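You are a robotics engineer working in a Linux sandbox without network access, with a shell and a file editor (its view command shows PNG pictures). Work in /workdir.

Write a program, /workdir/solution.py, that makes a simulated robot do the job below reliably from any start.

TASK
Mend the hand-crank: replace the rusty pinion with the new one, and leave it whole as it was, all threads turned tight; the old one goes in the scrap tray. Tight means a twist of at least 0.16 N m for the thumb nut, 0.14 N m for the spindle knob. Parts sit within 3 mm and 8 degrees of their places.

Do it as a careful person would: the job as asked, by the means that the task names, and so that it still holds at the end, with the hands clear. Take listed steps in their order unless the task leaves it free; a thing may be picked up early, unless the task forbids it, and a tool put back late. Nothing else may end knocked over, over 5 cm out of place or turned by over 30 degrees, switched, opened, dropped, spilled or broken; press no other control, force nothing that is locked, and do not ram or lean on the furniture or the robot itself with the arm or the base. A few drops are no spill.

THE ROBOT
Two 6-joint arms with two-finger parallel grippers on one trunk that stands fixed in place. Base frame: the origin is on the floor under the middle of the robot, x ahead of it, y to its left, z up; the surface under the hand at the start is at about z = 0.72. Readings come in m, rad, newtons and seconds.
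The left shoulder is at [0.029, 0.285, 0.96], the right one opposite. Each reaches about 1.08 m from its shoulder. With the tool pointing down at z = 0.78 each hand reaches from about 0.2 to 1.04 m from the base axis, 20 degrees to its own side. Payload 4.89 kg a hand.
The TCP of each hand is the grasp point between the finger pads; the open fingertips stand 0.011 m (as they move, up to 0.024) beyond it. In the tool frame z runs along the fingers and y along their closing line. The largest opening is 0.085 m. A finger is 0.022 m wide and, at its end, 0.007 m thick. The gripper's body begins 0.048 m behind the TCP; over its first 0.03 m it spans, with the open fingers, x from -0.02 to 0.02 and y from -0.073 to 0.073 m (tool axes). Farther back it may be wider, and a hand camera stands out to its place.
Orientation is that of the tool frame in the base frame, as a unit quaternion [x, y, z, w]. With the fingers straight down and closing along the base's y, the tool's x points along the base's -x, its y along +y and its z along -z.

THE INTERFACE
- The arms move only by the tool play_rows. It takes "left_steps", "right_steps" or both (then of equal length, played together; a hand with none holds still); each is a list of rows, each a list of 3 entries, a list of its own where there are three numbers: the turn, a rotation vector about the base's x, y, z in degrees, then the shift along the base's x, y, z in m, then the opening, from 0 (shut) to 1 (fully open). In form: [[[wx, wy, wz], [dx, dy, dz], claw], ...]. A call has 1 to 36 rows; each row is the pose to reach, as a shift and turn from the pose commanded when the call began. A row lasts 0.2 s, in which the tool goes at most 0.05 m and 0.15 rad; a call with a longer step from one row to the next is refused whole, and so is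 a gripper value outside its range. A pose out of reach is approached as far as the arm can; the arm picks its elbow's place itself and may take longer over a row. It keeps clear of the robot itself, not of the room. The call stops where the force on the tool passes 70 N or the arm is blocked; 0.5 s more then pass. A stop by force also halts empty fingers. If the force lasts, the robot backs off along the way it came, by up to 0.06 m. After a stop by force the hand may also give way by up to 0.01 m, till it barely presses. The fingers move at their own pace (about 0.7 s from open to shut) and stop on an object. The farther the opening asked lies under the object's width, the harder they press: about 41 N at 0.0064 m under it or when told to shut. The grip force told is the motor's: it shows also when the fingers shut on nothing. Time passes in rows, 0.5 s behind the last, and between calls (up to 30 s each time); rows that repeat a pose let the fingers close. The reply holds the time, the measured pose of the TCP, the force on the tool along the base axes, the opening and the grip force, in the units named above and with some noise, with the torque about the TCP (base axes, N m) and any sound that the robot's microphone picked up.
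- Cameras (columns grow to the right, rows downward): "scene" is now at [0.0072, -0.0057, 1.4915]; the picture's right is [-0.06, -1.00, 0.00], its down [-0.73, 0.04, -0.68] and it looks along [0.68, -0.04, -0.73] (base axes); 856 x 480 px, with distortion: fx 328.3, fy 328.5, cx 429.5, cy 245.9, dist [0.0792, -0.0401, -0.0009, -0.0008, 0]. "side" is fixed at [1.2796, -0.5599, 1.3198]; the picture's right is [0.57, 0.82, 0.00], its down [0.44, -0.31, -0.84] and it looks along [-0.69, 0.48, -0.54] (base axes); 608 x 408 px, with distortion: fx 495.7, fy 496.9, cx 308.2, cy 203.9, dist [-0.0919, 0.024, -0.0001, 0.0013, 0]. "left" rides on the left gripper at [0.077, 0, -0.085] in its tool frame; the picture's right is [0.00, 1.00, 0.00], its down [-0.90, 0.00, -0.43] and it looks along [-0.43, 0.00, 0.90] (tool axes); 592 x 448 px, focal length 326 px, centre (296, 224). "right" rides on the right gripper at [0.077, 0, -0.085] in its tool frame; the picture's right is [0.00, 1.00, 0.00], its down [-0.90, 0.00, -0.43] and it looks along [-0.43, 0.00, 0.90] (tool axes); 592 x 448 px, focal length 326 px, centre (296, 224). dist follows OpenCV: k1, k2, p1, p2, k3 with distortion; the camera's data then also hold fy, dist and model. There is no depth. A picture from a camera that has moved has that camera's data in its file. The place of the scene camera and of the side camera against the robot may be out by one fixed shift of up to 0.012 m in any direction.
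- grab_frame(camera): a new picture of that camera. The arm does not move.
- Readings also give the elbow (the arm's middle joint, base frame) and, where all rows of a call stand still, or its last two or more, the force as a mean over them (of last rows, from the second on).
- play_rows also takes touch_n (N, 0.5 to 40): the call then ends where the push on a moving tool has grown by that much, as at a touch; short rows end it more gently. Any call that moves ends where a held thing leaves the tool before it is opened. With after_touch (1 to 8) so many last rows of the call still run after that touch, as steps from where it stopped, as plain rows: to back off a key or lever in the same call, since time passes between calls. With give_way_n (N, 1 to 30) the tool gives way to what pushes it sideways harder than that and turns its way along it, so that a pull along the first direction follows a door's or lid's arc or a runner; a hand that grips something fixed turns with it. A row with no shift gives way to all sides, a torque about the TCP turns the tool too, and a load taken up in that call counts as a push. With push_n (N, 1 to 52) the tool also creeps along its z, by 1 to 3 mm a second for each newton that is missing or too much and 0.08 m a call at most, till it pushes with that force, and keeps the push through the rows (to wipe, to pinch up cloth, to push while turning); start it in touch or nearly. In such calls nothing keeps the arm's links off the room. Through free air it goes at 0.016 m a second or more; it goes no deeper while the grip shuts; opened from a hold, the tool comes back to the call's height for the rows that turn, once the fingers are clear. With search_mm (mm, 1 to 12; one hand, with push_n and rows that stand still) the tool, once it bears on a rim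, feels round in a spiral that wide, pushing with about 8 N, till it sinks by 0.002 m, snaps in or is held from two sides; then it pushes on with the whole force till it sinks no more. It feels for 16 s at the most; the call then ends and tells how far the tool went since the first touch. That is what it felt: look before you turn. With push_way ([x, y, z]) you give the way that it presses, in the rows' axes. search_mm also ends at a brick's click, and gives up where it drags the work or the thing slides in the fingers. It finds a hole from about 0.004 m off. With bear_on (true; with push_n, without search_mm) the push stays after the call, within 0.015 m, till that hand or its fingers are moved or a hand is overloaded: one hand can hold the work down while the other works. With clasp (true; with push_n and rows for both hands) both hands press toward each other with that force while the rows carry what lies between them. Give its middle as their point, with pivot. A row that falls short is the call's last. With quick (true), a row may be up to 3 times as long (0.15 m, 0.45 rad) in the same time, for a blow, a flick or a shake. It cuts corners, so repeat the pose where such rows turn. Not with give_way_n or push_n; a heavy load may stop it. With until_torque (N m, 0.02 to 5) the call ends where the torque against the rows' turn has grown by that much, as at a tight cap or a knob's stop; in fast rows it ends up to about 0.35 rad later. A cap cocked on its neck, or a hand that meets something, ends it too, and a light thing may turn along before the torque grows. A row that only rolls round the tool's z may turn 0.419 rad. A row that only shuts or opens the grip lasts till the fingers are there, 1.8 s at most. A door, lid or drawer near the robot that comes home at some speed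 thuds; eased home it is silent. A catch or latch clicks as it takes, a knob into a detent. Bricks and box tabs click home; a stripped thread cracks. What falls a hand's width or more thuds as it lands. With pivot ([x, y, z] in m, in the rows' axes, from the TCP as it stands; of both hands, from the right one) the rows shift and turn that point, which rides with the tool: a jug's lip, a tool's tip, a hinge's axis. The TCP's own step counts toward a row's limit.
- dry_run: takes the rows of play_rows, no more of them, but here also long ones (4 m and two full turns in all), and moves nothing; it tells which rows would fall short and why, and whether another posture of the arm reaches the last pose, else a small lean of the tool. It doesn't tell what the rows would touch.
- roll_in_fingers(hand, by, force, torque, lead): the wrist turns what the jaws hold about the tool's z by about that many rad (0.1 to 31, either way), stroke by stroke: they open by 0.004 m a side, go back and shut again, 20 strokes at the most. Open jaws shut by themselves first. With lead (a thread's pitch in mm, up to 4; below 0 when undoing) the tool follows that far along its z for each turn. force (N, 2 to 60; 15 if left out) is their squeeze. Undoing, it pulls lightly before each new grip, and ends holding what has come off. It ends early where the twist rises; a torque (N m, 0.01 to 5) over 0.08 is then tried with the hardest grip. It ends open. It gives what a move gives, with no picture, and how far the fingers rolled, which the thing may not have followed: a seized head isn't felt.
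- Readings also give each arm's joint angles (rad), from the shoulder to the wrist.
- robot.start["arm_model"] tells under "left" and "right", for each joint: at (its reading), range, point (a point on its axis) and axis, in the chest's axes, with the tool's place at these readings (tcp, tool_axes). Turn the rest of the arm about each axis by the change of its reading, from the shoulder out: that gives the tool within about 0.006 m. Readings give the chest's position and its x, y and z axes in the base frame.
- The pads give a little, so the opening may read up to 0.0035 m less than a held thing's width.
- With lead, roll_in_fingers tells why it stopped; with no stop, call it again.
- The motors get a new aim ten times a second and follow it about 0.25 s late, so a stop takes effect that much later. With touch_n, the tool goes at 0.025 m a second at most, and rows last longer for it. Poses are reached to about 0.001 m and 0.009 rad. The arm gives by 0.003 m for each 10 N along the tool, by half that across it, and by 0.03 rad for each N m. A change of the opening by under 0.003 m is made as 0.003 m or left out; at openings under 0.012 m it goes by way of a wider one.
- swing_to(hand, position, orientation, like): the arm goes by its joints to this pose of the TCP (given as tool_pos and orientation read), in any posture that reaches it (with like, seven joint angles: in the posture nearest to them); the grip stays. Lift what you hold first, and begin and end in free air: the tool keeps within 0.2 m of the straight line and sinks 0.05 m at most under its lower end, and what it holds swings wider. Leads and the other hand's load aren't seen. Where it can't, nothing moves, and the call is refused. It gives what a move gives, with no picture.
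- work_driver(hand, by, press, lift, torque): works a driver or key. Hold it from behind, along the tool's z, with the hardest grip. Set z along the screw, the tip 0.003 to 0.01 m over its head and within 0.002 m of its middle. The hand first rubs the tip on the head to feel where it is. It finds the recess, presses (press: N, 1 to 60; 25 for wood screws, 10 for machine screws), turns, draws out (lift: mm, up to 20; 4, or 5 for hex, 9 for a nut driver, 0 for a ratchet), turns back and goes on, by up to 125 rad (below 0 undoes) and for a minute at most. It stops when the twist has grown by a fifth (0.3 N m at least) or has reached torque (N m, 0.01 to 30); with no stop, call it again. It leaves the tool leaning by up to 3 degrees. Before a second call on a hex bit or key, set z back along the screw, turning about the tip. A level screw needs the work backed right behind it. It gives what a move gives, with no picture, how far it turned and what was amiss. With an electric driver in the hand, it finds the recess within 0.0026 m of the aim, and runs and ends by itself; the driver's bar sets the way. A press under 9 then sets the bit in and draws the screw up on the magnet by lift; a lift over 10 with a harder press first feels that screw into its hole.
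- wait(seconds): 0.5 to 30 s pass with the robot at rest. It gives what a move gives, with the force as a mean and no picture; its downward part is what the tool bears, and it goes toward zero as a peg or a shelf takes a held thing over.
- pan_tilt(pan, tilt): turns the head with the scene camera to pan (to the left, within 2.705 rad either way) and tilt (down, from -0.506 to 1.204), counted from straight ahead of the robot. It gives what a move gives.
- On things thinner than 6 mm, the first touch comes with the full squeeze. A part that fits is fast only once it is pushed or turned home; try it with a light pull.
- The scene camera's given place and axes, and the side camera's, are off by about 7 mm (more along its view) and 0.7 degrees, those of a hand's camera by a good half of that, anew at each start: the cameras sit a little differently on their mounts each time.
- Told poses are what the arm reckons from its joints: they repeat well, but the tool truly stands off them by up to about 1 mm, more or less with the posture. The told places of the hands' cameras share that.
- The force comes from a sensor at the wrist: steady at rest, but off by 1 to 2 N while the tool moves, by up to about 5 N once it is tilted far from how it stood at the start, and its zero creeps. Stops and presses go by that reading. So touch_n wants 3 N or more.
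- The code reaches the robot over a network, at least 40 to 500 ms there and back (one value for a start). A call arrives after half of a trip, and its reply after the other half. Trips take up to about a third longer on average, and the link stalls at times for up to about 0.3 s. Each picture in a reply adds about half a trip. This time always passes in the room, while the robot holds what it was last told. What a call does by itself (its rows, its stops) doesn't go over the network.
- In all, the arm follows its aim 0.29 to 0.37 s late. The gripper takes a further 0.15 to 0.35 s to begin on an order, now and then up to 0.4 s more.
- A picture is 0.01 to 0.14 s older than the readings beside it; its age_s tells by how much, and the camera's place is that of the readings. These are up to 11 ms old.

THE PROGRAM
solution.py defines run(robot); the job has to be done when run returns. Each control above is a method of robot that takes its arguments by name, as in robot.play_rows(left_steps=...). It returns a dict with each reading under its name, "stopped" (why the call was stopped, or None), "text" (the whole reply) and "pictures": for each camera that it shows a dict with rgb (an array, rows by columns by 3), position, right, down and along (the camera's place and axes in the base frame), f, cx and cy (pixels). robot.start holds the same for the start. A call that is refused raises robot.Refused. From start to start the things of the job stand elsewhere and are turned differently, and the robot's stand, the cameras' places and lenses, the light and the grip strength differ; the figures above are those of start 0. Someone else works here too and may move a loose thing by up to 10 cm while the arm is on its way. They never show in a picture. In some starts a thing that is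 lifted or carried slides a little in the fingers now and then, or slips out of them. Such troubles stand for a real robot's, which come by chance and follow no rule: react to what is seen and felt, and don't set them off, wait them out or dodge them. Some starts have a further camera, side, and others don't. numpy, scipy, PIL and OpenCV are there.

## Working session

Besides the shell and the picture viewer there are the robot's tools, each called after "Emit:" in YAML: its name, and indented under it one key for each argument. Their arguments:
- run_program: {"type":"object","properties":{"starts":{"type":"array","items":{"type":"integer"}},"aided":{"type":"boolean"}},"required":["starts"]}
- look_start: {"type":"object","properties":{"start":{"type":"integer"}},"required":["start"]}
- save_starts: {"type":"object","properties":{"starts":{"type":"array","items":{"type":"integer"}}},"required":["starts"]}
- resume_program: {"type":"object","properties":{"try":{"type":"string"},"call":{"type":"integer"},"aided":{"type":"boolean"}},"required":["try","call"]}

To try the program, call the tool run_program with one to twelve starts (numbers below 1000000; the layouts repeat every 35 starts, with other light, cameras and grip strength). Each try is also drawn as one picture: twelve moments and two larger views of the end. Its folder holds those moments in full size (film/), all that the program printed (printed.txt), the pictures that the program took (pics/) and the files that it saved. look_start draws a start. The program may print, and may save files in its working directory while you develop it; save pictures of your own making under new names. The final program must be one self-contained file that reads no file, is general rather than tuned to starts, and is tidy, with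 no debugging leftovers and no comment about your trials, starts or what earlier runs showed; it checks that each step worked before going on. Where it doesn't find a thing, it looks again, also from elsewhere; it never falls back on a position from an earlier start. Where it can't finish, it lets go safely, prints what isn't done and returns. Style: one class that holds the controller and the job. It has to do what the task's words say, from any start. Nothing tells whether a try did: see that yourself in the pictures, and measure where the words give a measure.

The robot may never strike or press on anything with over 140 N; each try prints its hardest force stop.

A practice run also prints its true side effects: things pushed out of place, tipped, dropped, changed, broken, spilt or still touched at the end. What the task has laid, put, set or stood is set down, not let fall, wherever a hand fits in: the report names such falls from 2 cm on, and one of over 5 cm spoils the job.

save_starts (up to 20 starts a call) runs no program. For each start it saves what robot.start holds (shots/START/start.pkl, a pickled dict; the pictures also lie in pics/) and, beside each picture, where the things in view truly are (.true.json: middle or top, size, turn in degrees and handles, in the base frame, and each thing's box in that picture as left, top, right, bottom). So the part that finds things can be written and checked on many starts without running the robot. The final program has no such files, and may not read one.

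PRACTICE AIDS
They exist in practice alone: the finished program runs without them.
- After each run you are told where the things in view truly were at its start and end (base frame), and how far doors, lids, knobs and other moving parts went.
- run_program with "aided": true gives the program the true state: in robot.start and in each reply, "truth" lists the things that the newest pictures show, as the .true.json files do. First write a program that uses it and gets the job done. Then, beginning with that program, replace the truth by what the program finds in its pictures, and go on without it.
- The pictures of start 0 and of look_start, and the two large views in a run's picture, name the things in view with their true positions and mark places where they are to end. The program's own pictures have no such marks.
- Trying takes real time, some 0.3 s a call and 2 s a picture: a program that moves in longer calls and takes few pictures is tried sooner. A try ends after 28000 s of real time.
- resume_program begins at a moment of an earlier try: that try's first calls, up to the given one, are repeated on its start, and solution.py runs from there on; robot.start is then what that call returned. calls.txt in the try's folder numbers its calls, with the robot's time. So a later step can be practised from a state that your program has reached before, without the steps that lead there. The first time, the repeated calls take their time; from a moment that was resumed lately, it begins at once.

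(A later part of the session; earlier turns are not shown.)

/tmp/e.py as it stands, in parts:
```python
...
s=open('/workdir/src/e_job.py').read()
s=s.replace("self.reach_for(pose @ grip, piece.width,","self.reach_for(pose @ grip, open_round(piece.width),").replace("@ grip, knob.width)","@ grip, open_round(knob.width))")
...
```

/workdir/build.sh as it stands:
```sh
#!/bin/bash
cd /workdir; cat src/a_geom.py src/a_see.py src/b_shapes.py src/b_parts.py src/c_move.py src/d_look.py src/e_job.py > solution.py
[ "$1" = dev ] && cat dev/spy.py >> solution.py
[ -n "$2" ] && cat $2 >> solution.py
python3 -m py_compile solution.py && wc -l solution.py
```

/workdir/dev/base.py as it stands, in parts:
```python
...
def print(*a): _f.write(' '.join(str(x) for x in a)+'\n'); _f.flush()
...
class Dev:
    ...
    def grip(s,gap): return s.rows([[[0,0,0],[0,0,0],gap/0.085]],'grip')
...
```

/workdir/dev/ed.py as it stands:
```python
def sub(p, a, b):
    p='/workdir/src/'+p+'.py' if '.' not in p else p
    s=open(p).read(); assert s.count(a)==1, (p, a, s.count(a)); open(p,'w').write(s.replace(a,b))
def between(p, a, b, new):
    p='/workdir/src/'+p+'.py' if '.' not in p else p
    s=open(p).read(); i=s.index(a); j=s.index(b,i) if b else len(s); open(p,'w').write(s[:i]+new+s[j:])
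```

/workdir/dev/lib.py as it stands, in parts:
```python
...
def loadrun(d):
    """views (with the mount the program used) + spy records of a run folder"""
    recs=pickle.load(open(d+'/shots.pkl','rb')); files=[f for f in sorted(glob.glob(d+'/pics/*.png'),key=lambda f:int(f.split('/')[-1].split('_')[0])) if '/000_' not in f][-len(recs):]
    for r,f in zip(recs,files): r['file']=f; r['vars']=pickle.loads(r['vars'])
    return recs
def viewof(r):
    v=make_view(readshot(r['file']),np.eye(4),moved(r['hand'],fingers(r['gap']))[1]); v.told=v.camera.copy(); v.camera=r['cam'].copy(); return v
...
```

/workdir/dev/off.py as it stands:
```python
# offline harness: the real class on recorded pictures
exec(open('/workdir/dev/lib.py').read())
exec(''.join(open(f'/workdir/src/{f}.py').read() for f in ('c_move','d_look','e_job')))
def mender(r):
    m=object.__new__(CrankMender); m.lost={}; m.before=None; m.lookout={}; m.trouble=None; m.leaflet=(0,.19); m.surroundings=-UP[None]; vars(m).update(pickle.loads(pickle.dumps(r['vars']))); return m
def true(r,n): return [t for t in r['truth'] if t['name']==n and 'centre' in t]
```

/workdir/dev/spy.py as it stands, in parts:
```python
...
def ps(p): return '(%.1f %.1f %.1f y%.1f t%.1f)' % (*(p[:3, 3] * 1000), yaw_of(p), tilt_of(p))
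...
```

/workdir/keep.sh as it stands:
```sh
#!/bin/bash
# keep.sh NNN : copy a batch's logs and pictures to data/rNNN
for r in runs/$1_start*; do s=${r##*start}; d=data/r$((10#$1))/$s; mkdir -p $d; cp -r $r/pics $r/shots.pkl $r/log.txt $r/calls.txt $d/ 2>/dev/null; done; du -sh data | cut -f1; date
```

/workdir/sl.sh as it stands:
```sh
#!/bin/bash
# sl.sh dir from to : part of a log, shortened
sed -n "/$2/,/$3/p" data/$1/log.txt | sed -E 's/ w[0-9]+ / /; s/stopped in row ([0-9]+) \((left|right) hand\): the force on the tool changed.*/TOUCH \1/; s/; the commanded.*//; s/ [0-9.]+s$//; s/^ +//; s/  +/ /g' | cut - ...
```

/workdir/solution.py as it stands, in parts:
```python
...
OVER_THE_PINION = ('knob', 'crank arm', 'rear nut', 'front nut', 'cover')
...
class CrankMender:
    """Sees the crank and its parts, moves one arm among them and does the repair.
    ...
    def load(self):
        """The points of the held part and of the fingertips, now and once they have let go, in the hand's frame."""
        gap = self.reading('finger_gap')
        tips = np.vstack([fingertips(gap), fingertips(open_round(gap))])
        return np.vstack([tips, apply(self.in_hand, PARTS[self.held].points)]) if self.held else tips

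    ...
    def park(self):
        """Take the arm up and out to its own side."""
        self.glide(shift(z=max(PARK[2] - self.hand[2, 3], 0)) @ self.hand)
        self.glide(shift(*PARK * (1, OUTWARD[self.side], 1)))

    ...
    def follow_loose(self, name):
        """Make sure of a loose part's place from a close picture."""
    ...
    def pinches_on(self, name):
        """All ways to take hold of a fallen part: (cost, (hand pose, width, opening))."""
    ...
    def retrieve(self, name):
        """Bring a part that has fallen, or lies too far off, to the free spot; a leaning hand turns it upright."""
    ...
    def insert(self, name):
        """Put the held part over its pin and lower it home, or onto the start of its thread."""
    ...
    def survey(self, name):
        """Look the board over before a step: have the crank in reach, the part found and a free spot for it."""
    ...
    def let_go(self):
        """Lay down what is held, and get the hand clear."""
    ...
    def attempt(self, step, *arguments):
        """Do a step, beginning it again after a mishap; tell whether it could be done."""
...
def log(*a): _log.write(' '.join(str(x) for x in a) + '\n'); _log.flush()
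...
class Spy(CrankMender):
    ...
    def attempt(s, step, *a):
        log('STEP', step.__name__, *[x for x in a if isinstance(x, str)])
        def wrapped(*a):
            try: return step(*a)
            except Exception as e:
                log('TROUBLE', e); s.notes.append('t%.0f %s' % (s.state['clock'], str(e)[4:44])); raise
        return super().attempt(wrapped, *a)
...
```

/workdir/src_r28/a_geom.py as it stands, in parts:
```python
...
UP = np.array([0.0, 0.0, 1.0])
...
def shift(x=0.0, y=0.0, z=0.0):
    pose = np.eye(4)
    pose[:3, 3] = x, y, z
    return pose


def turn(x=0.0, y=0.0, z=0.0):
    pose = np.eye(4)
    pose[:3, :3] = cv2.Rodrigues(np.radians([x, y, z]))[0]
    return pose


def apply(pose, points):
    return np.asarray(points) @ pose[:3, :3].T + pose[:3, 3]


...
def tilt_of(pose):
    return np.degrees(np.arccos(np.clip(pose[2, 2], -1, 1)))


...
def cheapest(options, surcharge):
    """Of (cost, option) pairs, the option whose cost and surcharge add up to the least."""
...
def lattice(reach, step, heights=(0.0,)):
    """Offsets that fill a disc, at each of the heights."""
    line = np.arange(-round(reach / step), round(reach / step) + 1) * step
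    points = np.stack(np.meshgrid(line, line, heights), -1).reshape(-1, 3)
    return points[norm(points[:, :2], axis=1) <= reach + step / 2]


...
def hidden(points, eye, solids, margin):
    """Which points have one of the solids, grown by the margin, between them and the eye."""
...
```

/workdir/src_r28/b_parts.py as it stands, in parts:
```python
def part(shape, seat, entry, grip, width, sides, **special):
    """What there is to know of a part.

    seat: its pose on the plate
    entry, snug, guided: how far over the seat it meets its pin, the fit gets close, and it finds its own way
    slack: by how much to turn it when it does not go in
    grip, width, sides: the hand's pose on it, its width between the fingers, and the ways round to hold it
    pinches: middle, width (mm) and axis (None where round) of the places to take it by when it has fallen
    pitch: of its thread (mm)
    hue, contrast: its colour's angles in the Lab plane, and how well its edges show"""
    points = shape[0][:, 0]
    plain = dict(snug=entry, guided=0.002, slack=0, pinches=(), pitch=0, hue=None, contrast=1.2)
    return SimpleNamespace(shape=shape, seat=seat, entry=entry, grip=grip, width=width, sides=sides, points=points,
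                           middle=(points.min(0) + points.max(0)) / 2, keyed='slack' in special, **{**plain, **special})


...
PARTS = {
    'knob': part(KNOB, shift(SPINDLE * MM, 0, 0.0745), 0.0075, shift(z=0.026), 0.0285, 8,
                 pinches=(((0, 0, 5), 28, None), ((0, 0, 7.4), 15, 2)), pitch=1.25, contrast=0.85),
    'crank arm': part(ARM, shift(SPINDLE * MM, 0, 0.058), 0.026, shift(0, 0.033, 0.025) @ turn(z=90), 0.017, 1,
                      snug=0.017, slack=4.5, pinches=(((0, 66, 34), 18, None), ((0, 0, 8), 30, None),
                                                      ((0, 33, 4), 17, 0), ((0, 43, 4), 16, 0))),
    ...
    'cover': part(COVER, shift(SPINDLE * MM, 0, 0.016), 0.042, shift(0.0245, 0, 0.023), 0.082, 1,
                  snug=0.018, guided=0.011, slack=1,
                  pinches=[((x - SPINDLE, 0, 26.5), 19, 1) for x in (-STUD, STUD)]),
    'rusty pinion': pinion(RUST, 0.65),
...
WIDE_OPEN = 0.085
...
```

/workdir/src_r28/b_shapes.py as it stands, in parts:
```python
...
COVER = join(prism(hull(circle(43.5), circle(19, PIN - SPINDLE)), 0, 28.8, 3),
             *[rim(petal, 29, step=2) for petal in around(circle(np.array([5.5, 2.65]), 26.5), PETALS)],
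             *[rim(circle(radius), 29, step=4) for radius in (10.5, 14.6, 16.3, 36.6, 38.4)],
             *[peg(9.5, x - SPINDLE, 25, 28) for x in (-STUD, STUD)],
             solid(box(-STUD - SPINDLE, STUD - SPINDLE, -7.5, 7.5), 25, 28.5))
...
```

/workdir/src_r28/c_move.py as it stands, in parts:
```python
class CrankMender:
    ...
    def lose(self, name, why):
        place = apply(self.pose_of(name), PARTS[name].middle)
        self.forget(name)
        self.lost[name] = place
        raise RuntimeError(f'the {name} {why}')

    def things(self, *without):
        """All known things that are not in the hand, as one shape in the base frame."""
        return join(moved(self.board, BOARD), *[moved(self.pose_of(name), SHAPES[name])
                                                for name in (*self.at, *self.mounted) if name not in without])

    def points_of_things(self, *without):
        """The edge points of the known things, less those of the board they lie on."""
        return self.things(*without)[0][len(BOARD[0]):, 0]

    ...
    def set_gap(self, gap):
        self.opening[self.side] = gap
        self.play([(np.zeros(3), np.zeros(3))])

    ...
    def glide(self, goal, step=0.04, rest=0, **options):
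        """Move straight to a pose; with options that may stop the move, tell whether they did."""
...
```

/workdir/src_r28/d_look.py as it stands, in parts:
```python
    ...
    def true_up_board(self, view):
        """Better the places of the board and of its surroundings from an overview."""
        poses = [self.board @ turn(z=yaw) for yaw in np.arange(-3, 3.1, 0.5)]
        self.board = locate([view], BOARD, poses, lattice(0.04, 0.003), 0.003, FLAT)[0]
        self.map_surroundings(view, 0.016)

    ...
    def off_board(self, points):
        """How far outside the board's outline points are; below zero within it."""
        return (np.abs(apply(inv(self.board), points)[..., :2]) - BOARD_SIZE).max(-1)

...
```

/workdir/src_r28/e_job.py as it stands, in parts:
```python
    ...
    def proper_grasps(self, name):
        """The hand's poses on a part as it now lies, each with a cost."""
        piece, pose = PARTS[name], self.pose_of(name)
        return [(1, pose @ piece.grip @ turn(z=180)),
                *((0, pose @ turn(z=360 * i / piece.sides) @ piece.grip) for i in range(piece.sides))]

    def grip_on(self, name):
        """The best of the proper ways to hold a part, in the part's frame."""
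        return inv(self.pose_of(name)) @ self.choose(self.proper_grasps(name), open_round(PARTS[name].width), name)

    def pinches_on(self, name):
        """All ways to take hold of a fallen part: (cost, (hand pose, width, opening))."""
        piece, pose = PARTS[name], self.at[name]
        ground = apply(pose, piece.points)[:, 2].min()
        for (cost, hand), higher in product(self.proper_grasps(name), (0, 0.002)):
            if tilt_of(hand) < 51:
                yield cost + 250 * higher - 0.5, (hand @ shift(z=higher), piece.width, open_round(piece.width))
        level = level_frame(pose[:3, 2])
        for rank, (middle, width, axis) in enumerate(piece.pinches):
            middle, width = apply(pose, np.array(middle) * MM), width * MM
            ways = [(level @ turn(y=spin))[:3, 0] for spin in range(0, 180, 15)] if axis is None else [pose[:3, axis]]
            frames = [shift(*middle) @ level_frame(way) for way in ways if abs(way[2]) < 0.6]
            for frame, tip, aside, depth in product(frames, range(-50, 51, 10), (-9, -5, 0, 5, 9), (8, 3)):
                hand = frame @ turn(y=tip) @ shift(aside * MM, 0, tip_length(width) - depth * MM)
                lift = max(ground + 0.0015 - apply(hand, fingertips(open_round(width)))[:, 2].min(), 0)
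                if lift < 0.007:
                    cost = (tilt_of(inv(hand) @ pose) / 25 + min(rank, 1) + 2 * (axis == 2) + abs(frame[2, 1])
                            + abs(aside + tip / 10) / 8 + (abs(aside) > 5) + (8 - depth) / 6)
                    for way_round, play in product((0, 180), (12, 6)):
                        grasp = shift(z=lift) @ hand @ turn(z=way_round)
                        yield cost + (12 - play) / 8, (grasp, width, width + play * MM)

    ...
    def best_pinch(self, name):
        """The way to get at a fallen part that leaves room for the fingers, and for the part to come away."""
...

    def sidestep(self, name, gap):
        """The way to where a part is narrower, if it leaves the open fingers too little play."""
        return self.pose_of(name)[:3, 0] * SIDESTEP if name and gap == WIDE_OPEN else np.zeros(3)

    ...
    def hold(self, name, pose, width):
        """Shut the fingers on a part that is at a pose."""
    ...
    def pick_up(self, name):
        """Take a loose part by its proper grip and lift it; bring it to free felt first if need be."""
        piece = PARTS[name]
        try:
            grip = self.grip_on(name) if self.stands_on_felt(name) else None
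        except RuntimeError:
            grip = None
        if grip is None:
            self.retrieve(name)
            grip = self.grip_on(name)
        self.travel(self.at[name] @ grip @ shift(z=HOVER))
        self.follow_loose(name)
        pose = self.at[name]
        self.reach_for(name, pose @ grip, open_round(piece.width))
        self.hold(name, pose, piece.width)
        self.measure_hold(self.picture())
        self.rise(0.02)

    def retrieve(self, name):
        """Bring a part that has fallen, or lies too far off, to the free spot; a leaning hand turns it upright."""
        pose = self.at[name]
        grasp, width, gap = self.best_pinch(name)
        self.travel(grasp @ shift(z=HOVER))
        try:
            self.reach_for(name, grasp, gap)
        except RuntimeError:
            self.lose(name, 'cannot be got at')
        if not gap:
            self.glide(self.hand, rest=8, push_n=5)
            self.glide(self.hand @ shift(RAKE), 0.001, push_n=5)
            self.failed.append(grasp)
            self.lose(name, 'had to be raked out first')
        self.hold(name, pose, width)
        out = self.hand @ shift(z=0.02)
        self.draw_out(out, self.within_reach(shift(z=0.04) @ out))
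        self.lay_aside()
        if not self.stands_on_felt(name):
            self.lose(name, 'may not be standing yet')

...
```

```bash
cd /workdir && python3 - <<'E'
exec(open('dev/ed.py').read())
sub('b_parts','''snug=0.018, guided=0.011, slack=1,
''','''snug=0.018, guided=0.011, slack=1, heavy=True,
''')
sub('b_parts','''    pitch: of its thread (mm)
''','''    heavy: whether it can only be slid by those places, not lifted
    pitch: of its thread (mm)
''')
sub('b_parts','''pinches=(), pitch=0,''','''pinches=(), heavy=False, pitch=0,''')
f='e_job'
sub(f,'''+ (abs(aside) > 5) + (8 - depth) / 6)''','''+ (abs(aside) > 5) + (8 - depth) / 6 + 5 * piece.heavy)''')
sub(f,'''    def sidestep(''','''    def way_to_room(self, name, hand, gap):
        """How far a hand has to slide a part for there to be room for its proper grip."""
        obstacles, own = self.obstacles(name), apply(self.at[name], PARTS[name].points[::4])
        grasps = [grasp for _, grasp in self.proper_grasps(name) if tilt_of(grasp) < 51]

        def surcharge(way):
            strain = min((self.strain(shift(*way) @ grasp, WIDE_OPEN, obstacles) for grasp in grasps), default=np.inf)
            if np.isinf(strain) or self.off_board(own + way).max() > max(self.off_board(own).max(), 0):
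                return np.inf
            bumps = obstacles[0].query(own[:, None] + np.linspace(way / 8, way, 8))[0].min(0) < 0.003
            return strain + bumps.sum() + self.strain(shift(*way) @ hand, gap, obstacles)

        return cheapest([(15 * norm(way), way) for way in lattice(0.14, 0.007) if norm(way) > 0.01], surcharge)

    def sidestep(''')
sub(f,'''        pose = self.at[name]
        grasp, width, gap = self.best_pinch(name)
''','''        piece, pose = PARTS[name], self.at[name]
        grasp, width, gap = self.best_pinch(name)
        slide = self.way_to_room(name, grasp, gap) if piece.heavy and width < piece.width else None
''')
sub(f,'''        self.hold(name, pose, width)
        out =''','''        if slide is not None:
            self.set_gap(0)
            self.glide(shift(*slide) @ self.hand, 0.003, touch_n=10)
            self.failed.append(grasp)
            self.lose(name, 'had to be slid clear first')
        self.hold(name, pose, width)
        out =''')
E
cat > /tmp/a.py <<'E'
exec(open('/workdir/dev/off.py').read())
R=loadrun('data/r27/109'); m=mender(R[51]); type(m).hand=R[51]['hand']
h,w,g=m.best_pinch('cover'); t=time.time(); print(ps(h),w,g,m.way_to_room('cover',h,g),time.time()-t)
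rng=np.random.default_rng(0); from collections import Counter; C=Counter()
for d in sorted(glob.glob('data/r2[37]/*')):
    R=loadrun(d)
    for name in ('cover',):
        k=next(k for k,r in enumerate(R) if 'new pinion' in r['vars']['mounted']); m=mender(R[k]); type(m).hand=R[k]['hand']
        kk=next(k for k in range(1,25) if R[k]['by']=='overview' and R[k]['vars']['side'] in R[k]['vars']['mount']); m.leaflet=R[1]['vars']['leaflet']; m.true_up_board(viewof(R[kk]))
        p0=m.at[name]; side=m.side; T=KDTree(m.points_of_things(name)[:,:2]); n=0
        for _ in range(200):
            a=rng.uniform(0,360); m.at[name]=shift(*apply(turn(z=a),(rng.uniform(.04,.1),0,0)))@p0@turn(z=rng.uniform(-20,20)); P=apply(m.at[name],PARTS[name].points)
            if m.off_board(P).max()>.01 or T.query(P[:,:2])[0].min()<.006 or hidden(P,P.mean(0)+UP,m.things(name)[1],0).any(): continue
            n+=1
            if n>8: break
            res='FAIL'
            for m.side in (side,m.other_side):
                try: m.grip_on(name); res='proper'
                except RuntimeError:
                    try:
                        h,w,g=m.best_pinch(name); res='pinch t%d'%(round(tilt_of(h)/20)*20); t=time.time()
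                        if w<.05: way=m.way_to_room(name,h,g); print(d,'ear',round((inv(m.at[name])@h)[0,3]*1000),np.round(way@m.at[name][:3,:3]*1000),round(time.time()-t,1))
                    except RuntimeError: res='FAIL'; continue
                res+='' if m.side==side else ' other'; break
            m.side=side; C[name,res]+=1
            if res=='FAIL': print(d,name,ps(m.at[name]))
print(sorted(C.items()))
E
time python3 /tmp/a.py
```

```text
(956.4 -195.0 771.1 y89.1 t10.0) 0.019 0.031 [-0.014  0.007  0.   ] 0.695960283279419
data/r23/37 ear -58 [ 3. 15.  0.] 0.0
data/r23/45 ear -58 [ 5. 19.  0.] 0.1
data/r23/58 ear -58 [ -4. -25.   0.] 0.2
data/r27/108 ear -52 [ 38. -50.   0.] 0.3
data/r27/108 ear 84 [ 32. -25.   0.] 0.2
data/r27/108 ear 85 [ 51. -60.   0.] 0.3
data/r27/108 ear 84 [ 46. -35.   0.] 0.6
data/r27/108 ear 87 [ 61. -25.   0.] 0.5
data/r27/108 ear 87 [ 37. -50.   0.] 0.3
data/r27/108 ear 84 [ 45. -22.   0.] 0.3
data/r27/109 ear 89 [ 45. -48.   0.] 0.8
data/r27/109 ear 84 [-30. -26.   0.] 0.5
data/r27/109 ear 84 [ -9. -30.   0.] 0.5
data/r27/109 cover (973.0 -209.2 728.6 y-77.5 t0.0)
data/r27/109 ear 84 [ 20. -24.   0.] 0.4
data/r27/109 cover (965.1 -118.2 728.6 y-76.4 t0.0)
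data/r27/110 ear -55 [-20. -29.   0.] 0.1
[(('cover', 'FAIL'), 2), (('cover', 'pinch t0'), 9), (('cover', 'pinch t20'), 5), (('cover', 'pinch t40'), 1), (('cover', 'proper'), 169)]
real	0m39.997s
user	0m39.802s
sys	0m0.416s
```

```bash
cd /workdir && cat > dev/x_ear.py <<'E'

# practice scaffold: slides the cover by its ears and takes the arm by its other places
_odd = {}
def _pinches(s, n):
    L = list(CrankMender.pinches_on(s, n))
    if not _odd: return L
    return [(c + abs(tilt_of(h) - _odd['want']) / 8 + 3 * (n == 'cover') * ((inv(s.at[n]) @ h)[0, 3] * _odd['x'] < 0), (h, w, g)) for c, (h, w, g) in L[4:]]
def _way(s, n, hand, gap):
    keep = s.surroundings
    if _odd: s.surroundings = np.vstack([keep, apply(s.at[n], [(x, _odd['y'] * _odd['d'], 0.02) for x in np.arange(-.1, .15, .005)])])
    try: w = CrankMender.way_to_room(s, n, hand, gap)
    finally: s.surroundings = keep
    log('  WAY', ps(s.at[n]), 'ear', round((inv(s.at[n]) @ hand)[0, 3] * 1000), np.round(w * 1000), np.round(w @ s.at[n][:3, :3] * 1000)); return w
Spy.pinches_on, Spy.way_to_room = _pinches, _way
def _mend(s):
    rng = np.random.default_rng(int(s.robot.start['pictures']['right']['rgb'][::7, ::7].sum()))
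    if not s.attempt(s.prepare): return
    for n in OVER_THE_PINION:
        if not s.attempt(s.take_off, n): return
    for n in ('cover', 'cover', 'crank arm', 'cover'):
        log('STEP odd', n)
        try:
            s.survey(n)
            _odd.update(want=rng.choice([0, 0, 20, 40]), x=rng.choice([-1, 1]), y=rng.choice([-1, 1]), d=rng.uniform(.04, .05))
            s.retrieve(n); _odd.clear(); s.follow_loose(n)
        except RuntimeError as e:
            _odd.clear(); log('TROUBLE', e); s.notes.append('odd ' + str(e)[4:24]); s.let_go(); s.attempt(s.take_off, n)
    s.attempt(s.scrap, 'rusty pinion') and s.attempt(s.put_on, 'new pinion') and s.attempt(s.put_on, 'cover')
    s.park()
Spy.mend = _mend
E
rm -rf src_r29; cp -r src src_r29; ./build.sh dev dev/x_ear.py
cat > /tmp/b.py <<'E'
import os,sys,pickle; sys.path.insert(0,'/workdir'); os.chdir('/tmp')
import solution as S, numpy as np
R=pickle.load(open('/workdir/data/r28/76/shots.pkl','rb')); r=R[-1]
m=object.__new__(S.Spy); vars(m).update(pickle.loads(r['vars'])); S.Spy.hand=r['hand']
calls=[]
for f in ('travel','reach_for','set_gap','glide','hold','draw_out','lay_aside'): setattr(S.Spy,f,lambda s,*a,f=f,**k:calls.append(f))
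for n in ('crank arm','cover'):
    S._odd.update(want=20,x=1,y=1,d=.045)
    try: m.retrieve(n)
    except RuntimeError as e: print(e)
    print(calls); calls.clear()
pickle.dumps(vars(m)); print(open('/tmp/log.txt').read())
E
python3 /tmp/b.py
```

```text
1717 solution.py
['travel', 'reach_for', 'hold', 'draw_out', 'lay_aside']
the cover had to be slid clear first
['travel', 'reach_for', 'set_gap', 'glide']
  WAY (637.2 0.4 727.1 y31.9 t0.0) ear 89 [  7. -21.   0.] [ -5. -22.   0.]
```

Emit:
run_program:
  starts: [74,71,75,76,78,79,80,81,82,84,92,93]
  aided: true

```text
start 74: the program ran to its end; ended at 1352 s after 446 calls; force stops 0; side effects: none; picture: runs/029_start74/film.png
truly, at the start (base frame, m): crank back plate middle [0.826, -0.031, 0.769], turned -99.0 degrees; large gear middle [0.828, -0.018, 0.772], turned -99.0 degrees; new pinion middle [0.769, 0.217, 0.738], turned -30.0 degrees; gear cover middle [0.826, -0.031, 0.758], turned -99.0 degrees; crank arm middle [0.858, -0.023, 0.807], turned -99.0 degrees; thumb nut middle [0.838, 0.039, 0.778], turned -99.0 degrees; thumb nut middle [0.814, -0.101, 0.778], turned -99.0 degrees; spindle knob middle [0.828, -0.018, 0.809], turned -99.0 degrees; scrap tray top [0.805, -0.205, 0.731], turned -96.0 degrees; scrap tray middle [0.805, -0.205, 0.738], turned -96.0 degrees
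truly, at the end (base frame, m): crank back plate middle [0.826, -0.031, 0.769], turned -99.0 degrees; large gear middle [0.828, -0.018, 0.772], turned -99.0 degrees; new pinion middle [0.82, -0.066, 0.754], turned 5.0 degrees; gear cover middle [0.826, -0.031, 0.758], turned -99.0 degrees; crank arm middle [0.966, -0.066, 0.749], turned 145.0 degrees; thumb nut middle [0.793, 0.118, 0.733], turned 173.0 degrees; thumb nut middle [0.94, -0.321, 0.733], turned 114.0 degrees; spindle knob middle [0.802, -0.305, 0.734], turned 127.0 degrees; rusty pinion middle [0.806, -0.205, 0.742], turned -151.0 degrees; scrap tray top [0.805, -0.205, 0.731], turned -96.0 degrees
cpu 98 wall 15:54:31+3367 ['odd cover had to be slid', 'odd cover had to be slid', 'odd crank arm is not bet', 'odd cover had to be slid']

start 71: the program ran to its end; ended at 1425 s after 427 calls; force stops 0; side effects: none; picture: runs/029_start71/film.png
truly, at the start (base frame, m): crank back plate middle [0.675, -0.135, 0.769], turned 0.0 degrees; large gear middle [0.662, -0.135, 0.772], turned 0.0 degrees; new pinion middle [0.509, -0.201, 0.738], turned -172.0 degrees; gear cover middle [0.675, -0.135, 0.758], turned 0.0 degrees; crank arm middle [0.662, -0.105, 0.807], turned 0.0 degrees; thumb nut middle [0.604, -0.135, 0.778], turned 0.0 degrees; thumb nut middle [0.746, -0.135, 0.778], turned 0.0 degrees; spindle knob middle [0.662, -0.135, 0.809], turned 0.0 degrees; scrap tray top [0.868, -0.076, 0.731], turned -82.0 degrees; crank leaflet middle [0.705, 0.17, 0.853], turned 3.0 degrees; green felt board middle [0.719, -0.117, 0.73], turned -2.0 degrees
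truly, at the end (base frame, m): crank back plate middle [0.675, -0.135, 0.769], turned 0.0 degrees; large gear middle [0.663, -0.135, 0.772], turned 0.0 degrees; new pinion middle [0.71, -0.135, 0.754], turned 164.0 degrees; gear cover middle [0.676, -0.135, 0.758], turned 0.0 degrees; crank arm middle [0.856, -0.196, 0.749], turned -92.0 degrees; thumb nut middle [0.69, -0.031, 0.733], turned 88.0 degrees; thumb nut middle [0.76, -0.032, 0.733], turned 58.0 degrees; spindle knob middle [0.447, -0.175, 0.734], turned -31.0 degrees; rusty pinion middle [0.869, -0.076, 0.742], turned 37.0 degrees; scrap tray top [0.868, -0.076, 0.731], turned -82.0 degrees
cpu 89 wall 15:56:03+3521 ['odd cover had to be slid', 'odd cover had to be slid', 'odd cover had to be slid']

start 75: the program ran to its end; ended at 1402 s after 424 calls; force stops 0; side effects: none; picture: runs/029_start75/film.png
truly, at the start (base frame, m): crank back plate middle [0.831, 0.118, 0.769], turned -4.0 degrees; large gear middle [0.819, 0.119, 0.772], turned -4.0 degrees; new pinion middle [0.611, 0.046, 0.738], turned -173.0 degrees; gear cover middle [0.831, 0.118, 0.758], turned -4.0 degrees; crank arm middle [0.821, 0.149, 0.807], turned -4.0 degrees; thumb nut middle [0.761, 0.123, 0.778], turned -4.0 degrees; thumb nut middle [0.902, 0.113, 0.778], turned -4.0 degrees; spindle knob middle [0.819, 0.119, 0.809], turned -4.0 degrees; scrap tray top [1.011, 0.049, 0.731], turned 6.0 degrees; crank leaflet middle [0.713, 0.376, 0.853], turned 6.0 degrees; green felt board middle [0.805, 0.087, 0.73], turned 6.0 degrees; teal pile middle [0.337, 0.065, 0.77], turned 6.0 degrees; folded baby t-shirt middle [0.338, 0.072, 0.75], turned 6.0 degrees; folded baby t-shirt middle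 [0.337, 0.068, 0.73], turned 5.0 degrees
truly, at the end (base frame, m): crank back plate middle [0.831, 0.117, 0.769], turned -4.0 degrees; large gear middle [0.818, 0.118, 0.772], turned -4.0 degrees; new pinion middle [0.866, 0.115, 0.754], turned -110.0 degrees; gear cover middle [0.831, 0.117, 0.758], turned -4.0 degrees; crank arm middle [0.763, 0.008, 0.749], turned -83.0 degrees; thumb nut middle [0.853, 0.008, 0.733], turned -55.0 degrees; thumb nut middle [0.688, 0.05, 0.733], turned -22.0 degrees; spindle knob middle [0.69, 0.121, 0.734], turned -22.0 degrees; rusty pinion middle [1.014, 0.047, 0.742], turned -81.0 degrees; scrap tray top [1.011, 0.049, 0.731], turned 6.0 degrees; crank leaflet middle [0.713, 0.376, 0.853], turned 6.0 degrees
cpu 91 wall 15:56:13+3529 ['odd cover had to be slid', 'odd cover had to be slid', 'odd cover had to be slid']

start 76: the program ran to its end; ended at 1259 s after 451 calls; force stops 0; side effects: none; picture: runs/029_start76/film.png
truly, at the start (base frame, m): crank back plate middle [0.822, -0.056, 0.769], turned -20.0 degrees; large gear middle [0.809, -0.051, 0.772], turned -20.0 degrees; new pinion middle [0.678, -0.157, 0.738], turned -63.0 degrees; gear cover middle [0.822, -0.056, 0.758], turned -20.0 degrees; crank arm middle [0.82, -0.023, 0.807], turned -20.0 degrees; thumb nut middle [0.755, -0.031, 0.778], turned -20.0 degrees; thumb nut middle [0.888, -0.08, 0.778], turned -20.0 degrees; spindle knob middle [0.809, -0.051, 0.809], turned -20.0 degrees; scrap tray top [1.001, -0.083, 0.731], turned 2.0 degrees; crank leaflet middle [0.798, 0.248, 0.853], turned 4.0 degrees
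truly, at the end (base frame, m): crank back plate middle [0.822, -0.056, 0.769], turned -20.0 degrees; large gear middle [0.81, -0.052, 0.772], turned -20.0 degrees; new pinion middle [0.855, -0.068, 0.754], turned 146.0 degrees; gear cover middle [0.822, -0.056, 0.758], turned -20.0 degrees; crank arm middle [0.54, -0.048, 0.749], turned 2.0 degrees; thumb nut middle [0.827, 0.057, 0.733], turned -119.0 degrees; thumb nut middle [0.547, 0.041, 0.733], turned 172.0 degrees; spindle knob middle [0.671, -0.096, 0.734], turned 15.0 degrees; rusty pinion middle [1.003, -0.081, 0.742], turned 121.0 degrees; scrap tray top [1.001, -0.083, 0.731], turned 2.0 degrees
cpu 58 wall 15:55:16+3263 ['odd cover had to be slid', 'odd cover had to be slid', 'odd cover had to be slid', 't1122 new pinion has slid in the fingers']

start 78: the program ran to its end; ended at 1314 s after 458 calls; force stops 0; side effects: none; picture: runs/029_start78/film.png
truly, at the start (base frame, m): crank back plate middle [0.761, -0.064, 0.769], turned -1.0 degrees; large gear middle [0.748, -0.063, 0.772], turned -1.0 degrees; new pinion middle [0.656, -0.156, 0.738], turned -179.0 degrees; gear cover middle [0.761, -0.064, 0.758], turned -1.0 degrees; crank arm middle [0.748, -0.033, 0.807], turned -1.0 degrees; thumb nut middle [0.69, -0.063, 0.778], turned -1.0 degrees; thumb nut middle [0.832, -0.065, 0.778], turned -1.0 degrees; spindle knob middle [0.748, -0.063, 0.809], turned -1.0 degrees; scrap tray top [0.983, -0.125, 0.731], turned -2.0 degrees; crank leaflet middle [0.899, 0.239, 0.853], turned -6.0 degrees
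truly, at the end (base frame, m): crank back plate middle [0.761, -0.064, 0.769], turned -1.0 degrees; large gear middle [0.748, -0.064, 0.772], turned 0.0 degrees; new pinion middle [0.797, -0.065, 0.754], turned 163.0 degrees; gear cover middle [0.762, -0.064, 0.758], turned -1.0 degrees; crank arm middle [0.532, -0.055, 0.749], turned -64.0 degrees; thumb nut middle [0.779, 0.038, 0.733], turned 87.0 degrees; thumb nut middle [0.72, 0.041, 0.733], turned 58.0 degrees; spindle knob middle [0.895, -0.066, 0.734], turned -9.0 degrees; rusty pinion middle [0.985, -0.124, 0.742], turned 35.0 degrees; scrap tray top [0.983, -0.125, 0.731], turned -2.0 degrees
cpu 61 wall 15:54:33+3420 ['odd cover had to be slid', 'odd cover had to be slid', 'odd cover had to be slid', 't1219 cover has slid in the fingers']

start 79: the program ran to its end; ended at 1271 s after 410 calls; force stops 0; side effects: none; picture: runs/029_start79/film.png
truly, at the start (base frame, m): crank back plate middle [0.805, -0.072, 0.769], turned -26.0 degrees; large gear middle [0.794, -0.066, 0.772], turned -26.0 degrees; new pinion middle [0.639, -0.077, 0.738], turned -140.0 degrees; gear cover middle [0.805, -0.072, 0.758], turned -26.0 degrees; crank arm middle [0.807, -0.039, 0.807], turned -26.0 degrees; thumb nut middle [0.741, -0.041, 0.778], turned -26.0 degrees; thumb nut middle [0.869, -0.103, 0.778], turned -26.0 degrees; spindle knob middle [0.794, -0.066, 0.809], turned -26.0 degrees; scrap tray top [0.985, -0.114, 0.731], turned -2.0 degrees; crank leaflet middle [0.858, 0.239, 0.853], turned -6.0 degrees; teal pile middle [0.32, -0.006, 0.77], turned -2.0 degrees
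truly, at the end (base frame, m): crank back plate middle [0.805, -0.072, 0.769], turned -26.0 degrees; large gear middle [0.794, -0.067, 0.772], turned -25.0 degrees; new pinion middle [0.838, -0.087, 0.754], turned -103.0 degrees; gear cover middle [0.806, -0.072, 0.758], turned -25.0 degrees; crank arm middle [0.519, -0.095, 0.749], turned 27.0 degrees; thumb nut middle [0.828, 0.038, 0.733], turned -122.0 degrees; thumb nut middle [0.509, 0.049, 0.733], turned -63.0 degrees; spindle knob middle [0.673, -0.127, 0.734], turned 29.0 degrees; rusty pinion middle [0.987, -0.112, 0.742], turned 39.0 degrees; scrap tray top [0.985, -0.114, 0.731], turned -2.0 degrees
cpu 55 wall 15:55:18+3246 ['odd cover had to be slid', 'odd cover had to be slid', 'odd cover had to be slid']

start 80: the program ran to its end; ended at 1360 s after 414 calls; force stops 0; side effects: none; picture: runs/029_start80/film.png
truly, at the start (base frame, m): crank back plate middle [0.852, 0.181, 0.769], turned -23.0 degrees; large gear middle [0.84, 0.186, 0.772], turned -23.0 degrees; new pinion middle [0.699, 0.068, 0.738], turned 146.0 degrees; gear cover middle [0.852, 0.181, 0.758], turned -23.0 degrees; crank arm middle [0.852, 0.214, 0.807], turned -23.0 degrees; thumb nut middle [0.786, 0.209, 0.778], turned -23.0 degrees; thumb nut middle [0.917, 0.154, 0.778], turned -23.0 degrees; spindle knob middle [0.84, 0.186, 0.809], turned -23.0 degrees; scrap tray top [1.062, 0.109, 0.731], turned 5.0 degrees; crank leaflet middle [0.78, 0.423, 0.853], turned 9.0 degrees; teal pile middle [0.387, 0.124, 0.77], turned 6.0 degrees; folded baby t-shirt middle [0.389, 0.131, 0.75], turned 6.0 degrees; folded baby t-shirt middle [0.387, 0.126, 0.73], turned 5.0 degrees
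truly, at the end (base frame, m): crank back plate middle [0.852, 0.182, 0.769], turned -23.0 degrees; large gear middle [0.84, 0.186, 0.772], turned -23.0 degrees; new pinion middle [0.885, 0.168, 0.754], turned 141.0 degrees; gear cover middle [0.852, 0.181, 0.758], turned -23.0 degrees; crank arm middle [0.824, 0.064, 0.749], turned -85.0 degrees; thumb nut middle [0.741, 0.107, 0.733], turned 5.0 degrees; thumb nut middle [0.561, 0.212, 0.733], turned -55.0 degrees; spindle knob middle [0.614, 0.056, 0.734], turned 5.0 degrees; rusty pinion middle [1.065, 0.105, 0.742], turned -75.0 degrees; scrap tray top [1.062, 0.109, 0.731], turned 5.0 degrees
cpu 57 wall 15:55:12+3401 ['odd cover had to be slid', 'odd cover had to be slid', 'odd cover had to be slid']

start 81: the program ran to its end; ended at 1308 s after 414 calls; force stops 0; side effects: none; picture: runs/029_start81/film.png
truly, at the start (base frame, m): crank back plate middle [0.763, 0.049, 0.769], turned -41.0 degrees; large gear middle [0.753, 0.058, 0.772], turned -41.0 degrees; new pinion middle [0.639, 0.21, 0.738], turned 135.0 degrees; gear cover middle [0.763, 0.049, 0.758], turned -41.0 degrees; crank arm middle [0.773, 0.081, 0.807], turned -41.0 degrees; thumb nut middle [0.709, 0.096, 0.778], turned -41.0 degrees; thumb nut middle [0.816, 0.003, 0.778], turned -41.0 degrees; spindle knob middle [0.753, 0.058, 0.809], turned -41.0 degrees; scrap tray top [0.726, -0.191, 0.731], turned -89.0 degrees; teal pile middle [0.801, 0.479, 0.77], turned -89.0 degrees; yellow baby t-shirt middle [0.819, -0.465, 0.756], its own corners (two of the hem, then the upper outer ends) [[0.785, -0.485, 0.731], [0.77, -0.422, 0.726], [0.777, -0.405, 0.725], [0.885, -0.514, 0.725]], the middle of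 its top edge [0.807, -0.429, 0.758], 21% lying open; scrap tray middle [0.726, -0.191, 0.738], turned -89.0 degrees; folded baby t-shirt middle [0.808, 0.477, 0.75], turned -89.0 degrees; pink washing basket middle [0.813, -0.46, 0.75], turned -89.0 degrees; folded baby t-shirt middle [0.804, 0.479, 0.73], turned -90.0 degrees; green felt board middle [0.784, 0.01, 0.73], turned -89.0 degrees
truly, at the end (base frame, m): crank back plate middle [0.762, 0.049, 0.769], turned -41.0 degrees; large gear middle [0.753, 0.057, 0.772], turned -41.0 degrees; new pinion middle [0.789, 0.026, 0.754], turned 63.0 degrees; gear cover middle [0.763, 0.049, 0.758], turned -41.0 degrees; crank arm middle [0.726, -0.076, 0.749], turned -120.0 degrees; thumb nut middle [0.686, 0.179, 0.733], turned 180.0 degrees; thumb nut middle [0.822, -0.27, 0.733], turned 180.0 degrees; spindle knob middle [0.86, -0.22, 0.734], turned -46.0 degrees; rusty pinion middle [0.725, -0.191, 0.742], turned 31.0 degrees; scrap tray top [0.726, -0.191, 0.731], turned -89.0 degrees
cpu 57 wall 15:54:33+3243 ['odd cover had to be slid', 'odd cover had to be slid', 'odd cover had to be slid']

start 82: the program ran to its end; ended at 1356 s after 473 calls; force stops 0; side effects: none; picture: runs/029_start82/film.png
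truly, at the start (base frame, m): crank back plate middle [0.847, 0.067, 0.769], turned 9.0 degrees; large gear middle [0.834, 0.065, 0.772], turned 9.0 degrees; new pinion middle [0.664, -0.096, 0.738], turned -96.0 degrees; gear cover middle [0.847, 0.067, 0.758], turned 9.0 degrees; crank arm middle [0.829, 0.095, 0.807], turned 9.0 degrees; thumb nut middle [0.777, 0.056, 0.778], turned 9.0 degrees; thumb nut middle [0.917, 0.078, 0.778], turned 9.0 degrees; spindle knob middle [0.834, 0.065, 0.809], turned 9.0 degrees; scrap tray top [1.023, -0.024, 0.731], turned 0.0 degrees; crank leaflet middle [0.898, 0.326, 0.853], turned 2.0 degrees; green felt board middle [0.823, 0.036, 0.73], turned 0.0 degrees
truly, at the end (base frame, m): crank back plate middle [0.83, 0.076, 0.769], turned 9.0 degrees; large gear middle [0.817, 0.074, 0.772], turned 9.0 degrees; new pinion middle [0.865, 0.081, 0.754], turned -36.0 degrees; gear cover middle [0.83, 0.076, 0.758], turned 9.0 degrees; crank arm middle [0.824, -0.041, 0.749], turned -92.0 degrees; thumb nut middle [0.723, -0.049, 0.733], turned -60.0 degrees; thumb nut middle [0.563, 0.0, 0.733], turned 0.0 degrees; spindle knob middle [0.553, 0.11, 0.734], turned 15.0 degrees; rusty pinion middle [1.015, -0.028, 0.742], turned 84.0 degrees; scrap tray top [1.023, -0.024, 0.731], turned 0.0 degrees
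cpu 73 wall 15:55:17+3420 ['odd cover had to be slid', 'odd cover had to be slid', 'odd cover had to be slid', 't1266 cover is not where it was']

start 84: the program ran to its end; ended at 1321 s after 430 calls; force stops 0; side effects: none; picture: runs/029_start84/film.png
truly, at the start (base frame, m): crank back plate middle [0.738, -0.191, 0.769], turned 30.0 degrees; large gear middle [0.727, -0.198, 0.772], turned 30.0 degrees; new pinion middle [0.594, -0.239, 0.738], turned -6.0 degrees; gear cover middle [0.738, -0.191, 0.758], turned 30.0 degrees; crank arm middle [0.711, -0.172, 0.807], turned 30.0 degrees; thumb nut middle [0.676, -0.227, 0.778], turned 30.0 degrees; thumb nut middle [0.799, -0.156, 0.778], turned 30.0 degrees; spindle knob middle [0.727, -0.198, 0.809], turned 30.0 degrees; scrap tray top [0.923, -0.203, 0.731], turned 101.0 degrees; crank leaflet middle [0.795, 0.092, 0.853], turned -2.0 degrees; green felt board middle [0.798, -0.21, 0.73], turned -6.0 degrees; teal pile middle [0.332, -0.12, 0.77], turned -7.0 degrees; folded baby t-shirt middle [0.335, -0.113, 0.75], turned -6.0 degrees
truly, at the end (base frame, m): crank back plate middle [0.738, -0.191, 0.769], turned 30.0 degrees; large gear middle [0.727, -0.198, 0.772], turned 30.0 degrees; new pinion middle [0.769, -0.174, 0.754], turned 14.0 degrees; gear cover middle [0.738, -0.192, 0.758], turned 30.0 degrees; crank arm middle [0.831, -0.289, 0.749], turned -96.0 degrees; thumb nut middle [0.66, -0.109, 0.733], turned -67.0 degrees; thumb nut middle [0.621, -0.286, 0.733], turned 84.0 degrees; spindle knob middle [0.542, -0.267, 0.734], turned 44.0 degrees; rusty pinion middle [0.923, -0.204, 0.742], turned 28.0 degrees; scrap tray top [0.923, -0.203, 0.731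], turned 101.0 degrees
cpu 86 wall 15:54:33+3414 ['odd cover had to be slid', 'odd cover had to be slid', 'odd cover had to be slid']

start 92: the program ran to its end; ended at 1322 s after 423 calls; force stops 0; side effects: none; picture: runs/029_start92/film.png
truly, at the start (base frame, m): crank back plate middle [0.722, 0.054, 0.769], turned -83.0 degrees; large gear middle [0.721, 0.067, 0.772], turned -83.0 degrees; new pinion middle [0.582, 0.185, 0.738], turned -52.0 degrees; gear cover middle [0.722, 0.054, 0.758], turned -83.0 degrees; crank arm middle [0.751, 0.071, 0.807], turned -83.0 degrees; thumb nut middle [0.714, 0.125, 0.778], turned -83.0 degrees; thumb nut middle [0.731, -0.016, 0.778], turned -83.0 degrees; spindle knob middle [0.721, 0.067, 0.809], turned -83.0 degrees; scrap tray top [0.657, -0.17, 0.731], turned -88.0 degrees; teal pile middle [0.718, 0.501, 0.77], turned -88.0 degrees; folded baby t-shirt middle [0.725, 0.5, 0.75], turned -88.0 degrees; folded baby t-shirt middle [0.72, 0.501, 0.73], turned -89.0 degrees; scrap tray middle [0.657, -0.17, 0.738], turned -88.0 degrees; yellow baby t-shirt middle [0.757, -0.442, 0.756], its own corners (two of the hem, then the upper outer ends) [[0.724, -0.463, 0.731], [0.706, -0.399, 0.726], [0.713, -0.383, 0.725], [0.824, -0.489, 0.725]], the middle of its top edge [0.744, -0.406, 0.758], 21% lying open; pink washing basket middle [0.751, -0.437, 0.75], turned -88.0 degrees; green felt board middle [0.711, 0.032, 0.73], turned -88.0 degrees
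truly, at the end (base frame, m): crank back plate middle [0.722, 0.054, 0.769], turned -83.0 degrees; large gear middle [0.72, 0.067, 0.772], turned -83.0 degrees; new pinion middle [0.726, 0.019, 0.754], turned 21.0 degrees; gear cover middle [0.721, 0.054, 0.758], turned -83.0 degrees; crank arm middle [0.776, -0.111, 0.749], turned -118.0 degrees; thumb nut middle [0.613, 0.049, 0.733], turned -178.0 degrees; thumb nut middle [0.612, 0.119, 0.733], turned -179.0 degrees; spindle knob middle [0.626, -0.021, 0.734], turned -89.0 degrees; rusty pinion middle [0.657, -0.169, 0.742], turned -147.0 degrees; scrap tray top [0.657, -0.17, 0.731], turned -88.0 degrees; teal pile middle [0.718, 0.501, 0.77], turned -88.0 degrees
cpu 91 wall 15:56:11+3454 ['odd cover had to be slid', 'odd cover had to be slid', 'odd cover had to be slid']

start 93: the program ran to its end; ended at 1572 s after 539 calls; force stops 0; side effects: none; picture: runs/029_start93/film.png
truly, at the start (base frame, m): crank back plate middle [0.819, 0.018, 0.769], turned 5.0 degrees; large gear middle [0.806, 0.017, 0.772], turned 5.0 degrees; new pinion middle [0.673, -0.207, 0.737], turned 121.0 degrees; gear cover middle [0.819, 0.018, 0.758], turned 5.0 degrees; crank arm middle [0.803, 0.047, 0.807], turned 5.0 degrees; thumb nut middle [0.748, 0.012, 0.778], turned 5.0 degrees; thumb nut middle [0.889, 0.025, 0.778], turned 5.0 degrees; spindle knob middle [0.806, 0.017, 0.809], turned 5.0 degrees; scrap tray top [1.012, 0.016, 0.731], turned -18.0 degrees; crank leaflet middle [0.894, 0.236, 0.853], turned 1.0 degrees; teal pile middle [0.402, -0.044, 0.77], turned 2.0 degrees; folded baby t-shirt middle [0.404, -0.037, 0.75], turned 3.0 degrees; folded baby t-shirt middle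 [0.402, -0.041, 0.73], turned 2.0 degrees
truly, at the end (base frame, m): crank back plate middle [0.795, 0.006, 0.769], turned 6.0 degrees; large gear middle [0.781, 0.005, 0.772], turned 6.0 degrees; new pinion middle [0.83, 0.01, 0.754], turned 141.0 degrees; gear cover middle [0.794, 0.006, 0.758], turned 6.0 degrees; crank arm middle [0.758, -0.123, 0.749], turned -147.0 degrees; thumb nut middle [0.705, -0.149, 0.733], turned -88.0 degrees; thumb nut middle [0.802, -0.085, 0.733], turned 92.0 degrees; spindle knob middle [0.634, -0.143, 0.734], turned -44.0 degrees; rusty pinion middle [1.018, 0.019, 0.742], turned -54.0 degrees; scrap tray top [1.011, 0.016, 0.731], turned -18.0 degrees
cpu 65 wall 15:56:13+3767 ['odd cover had to be slid', 'odd cover had to be slid', 'odd cover had to be slid', 't1228 hand has no room or reach there']
```

```bash
cd /workdir && ./keep.sh 029; python3 - <<'E'
import re,glob,numpy as np
for f in sorted(glob.glob('data/r29/*/log.txt')):
    L=open(f).read().split('\n'); o=[]
    for i,l in enumerate(L):
        if 'WAY' in l:
            n=list(map(float,re.findall(r'-?[\d.]+',l))); p=n[:4]; w=np.array(n[6:8])
            for m in L[i:]:
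                if 'inspect COVER' in m and float(re.search(r'q=([-\d.]+)',m)[1])>.6: break
            q=list(map(float,re.findall(r'-?[\d.]+',m)))
            g=lambda p:np.array(p[:2])+24.5*np.array([np.cos(np.radians(p[3])),np.sin(np.radians(p[3]))])
            o.append('%d/%d dy%d'%((g(q)-g(p))@w/np.linalg.norm(w),np.linalg.norm(w),q[3]-p[3]))
    print(f[9:11],o)
E
./sl.sh r29/74 "STEP odd crank" "TROUBLE" 130 | tail -9; ./sl.sh r29/78 "STEP put_on cover" "TROUBLE" 130 | tail -12
```

```text
5.4G
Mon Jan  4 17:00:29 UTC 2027
71 ['20/19 dy0', '50/28 dy1', '21/22 dy1']
74 ['15/15 dy0', '41/42 dy-1', '24/25 dy0']
75 ['27/28 dy-1', '-46/28 dy0', '42/44 dy1']
76 ['21/22 dy0', '26/28 dy-1', '21/22 dy1']
78 ['27/28 dy0', '23/25 dy-1', '28/29 dy-1']
79 ['20/22 dy0', '21/22 dy1', '24/25 dy0']
80 ['12/14 dy0', '23/25 dy-1', '19/21 dy0']
81 ['26/28 dy1', '23/25 dy0', '21/22 dy-1']
82 ['24/25 dy0', '13/28 dy8', '-1/35 dy7']
84 ['24/25 dy0', '40/49 dy-3', '24/25 dy0']
92 ['18/19 dy1', '70/71 dy1', '13/14 dy0']
93 ['21/22 dy0', '23/25 dy0', '24/25 dy1']
locate spot plate (825.6 -31.4 727.0 y-99.3 t0.0) q=0.61 d (0.3 0.1 0.0 y-0.0 t0.0)
t1054 travel<retrieve (894.8 -150.7 843.0 y15.2 t0.1) F[0.1, 0.4, -0.4] g85.3/0 
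t1054 travel<retrieve (894.8 -150.4 821.8 y15.1 t0.2) F[0.3, -0.1, 0.0] g85.3/0 
t1056 set_gap<reach_for (894.8 -150.4 821.8 y15.1 t0.2) F[0.2, 0.0, 0.1] g30.0/0 
t1057 reach_for<retrieve (894.6 -150.4 807.0 y15.1 t0.2) F[0.2, 0.0, -0.4] g30.0/0 
t1060 feel<reach_for (894.3 -150.4 776.9 y15.1 t0.2) F[0.3, -0.4, -0.2] g30.0/0 
t1063 settle<reach_for (894.3 -150.4 777.0 y15.1 t0.2) F[-0.1, -0.2, -0.1] g30.0/0 
t1064 set_gap<hold (894.3 -150.4 777.0 y15.1 t0.2) F[0.1, 0.0, 0.1] g0.0/28 
TROUBLE the crank arm is not between the fingers
t1204 settle<reach_for (593.9 38.3 750.4 y25.7 t0.2) F[-1.1, 0.2, -0.7] g85.3/0 
t1207 reach_for<pick_up (588.2 35.0 750.3 y25.7 t0.2) F[-0.5, 0.0, -0.9] g85.3/0 
t1208 set_gap<hold (588.0 35.2 750.6 y25.5 t0.2) F[-0.9, -0.4, -0.7] g80.8/35 
PIC 66 pick_up new pinion[ 1.5 -0.1 -2.8] dy-0 tilt0; cover[ 0.3 -0.5 -0.4] dy1 tilt0
locate measure_hold (565.9 24.4 726.9 y25.5 t0.2) q=0.84 d (-0.3 -0.4 0.0 y-0.1 t0.0)
t1211 rise<pick_up (588.0 35.1 770.3 y25.5 t0.2) F[-1.2, 0.0, -2.7] g80.8/34 
t1213 travel<insert (588.0 34.9 847.2 y25.5 t0.2) F[-0.8, 0.1, -2.4] g80.8/35 
t1217 travel<insert (772.6 -63.6 847.5 y-0.8 t0.1) F[-1.3, -0.3, -2.4] g78.3/34 
t1218 travel<insert (772.6 -64.5 844.6 y-0.8 t0.5) F[-1.0, 0.1, -1.9] g78.3/34 
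PIC 67 insert new pinion[ 1.5 -0.1 -2.8] dy-0 tilt0; cover[-4. -0.4 -1.4] dy-0 tilt0
locate measure_hold (743.7 -64.7 820.9 y-0.9 t0.5) q=0.86 d (-4.3 -0.4 0.0 y-0.1 t0.0)
TROUBLE the cover has slid in the fingers
```

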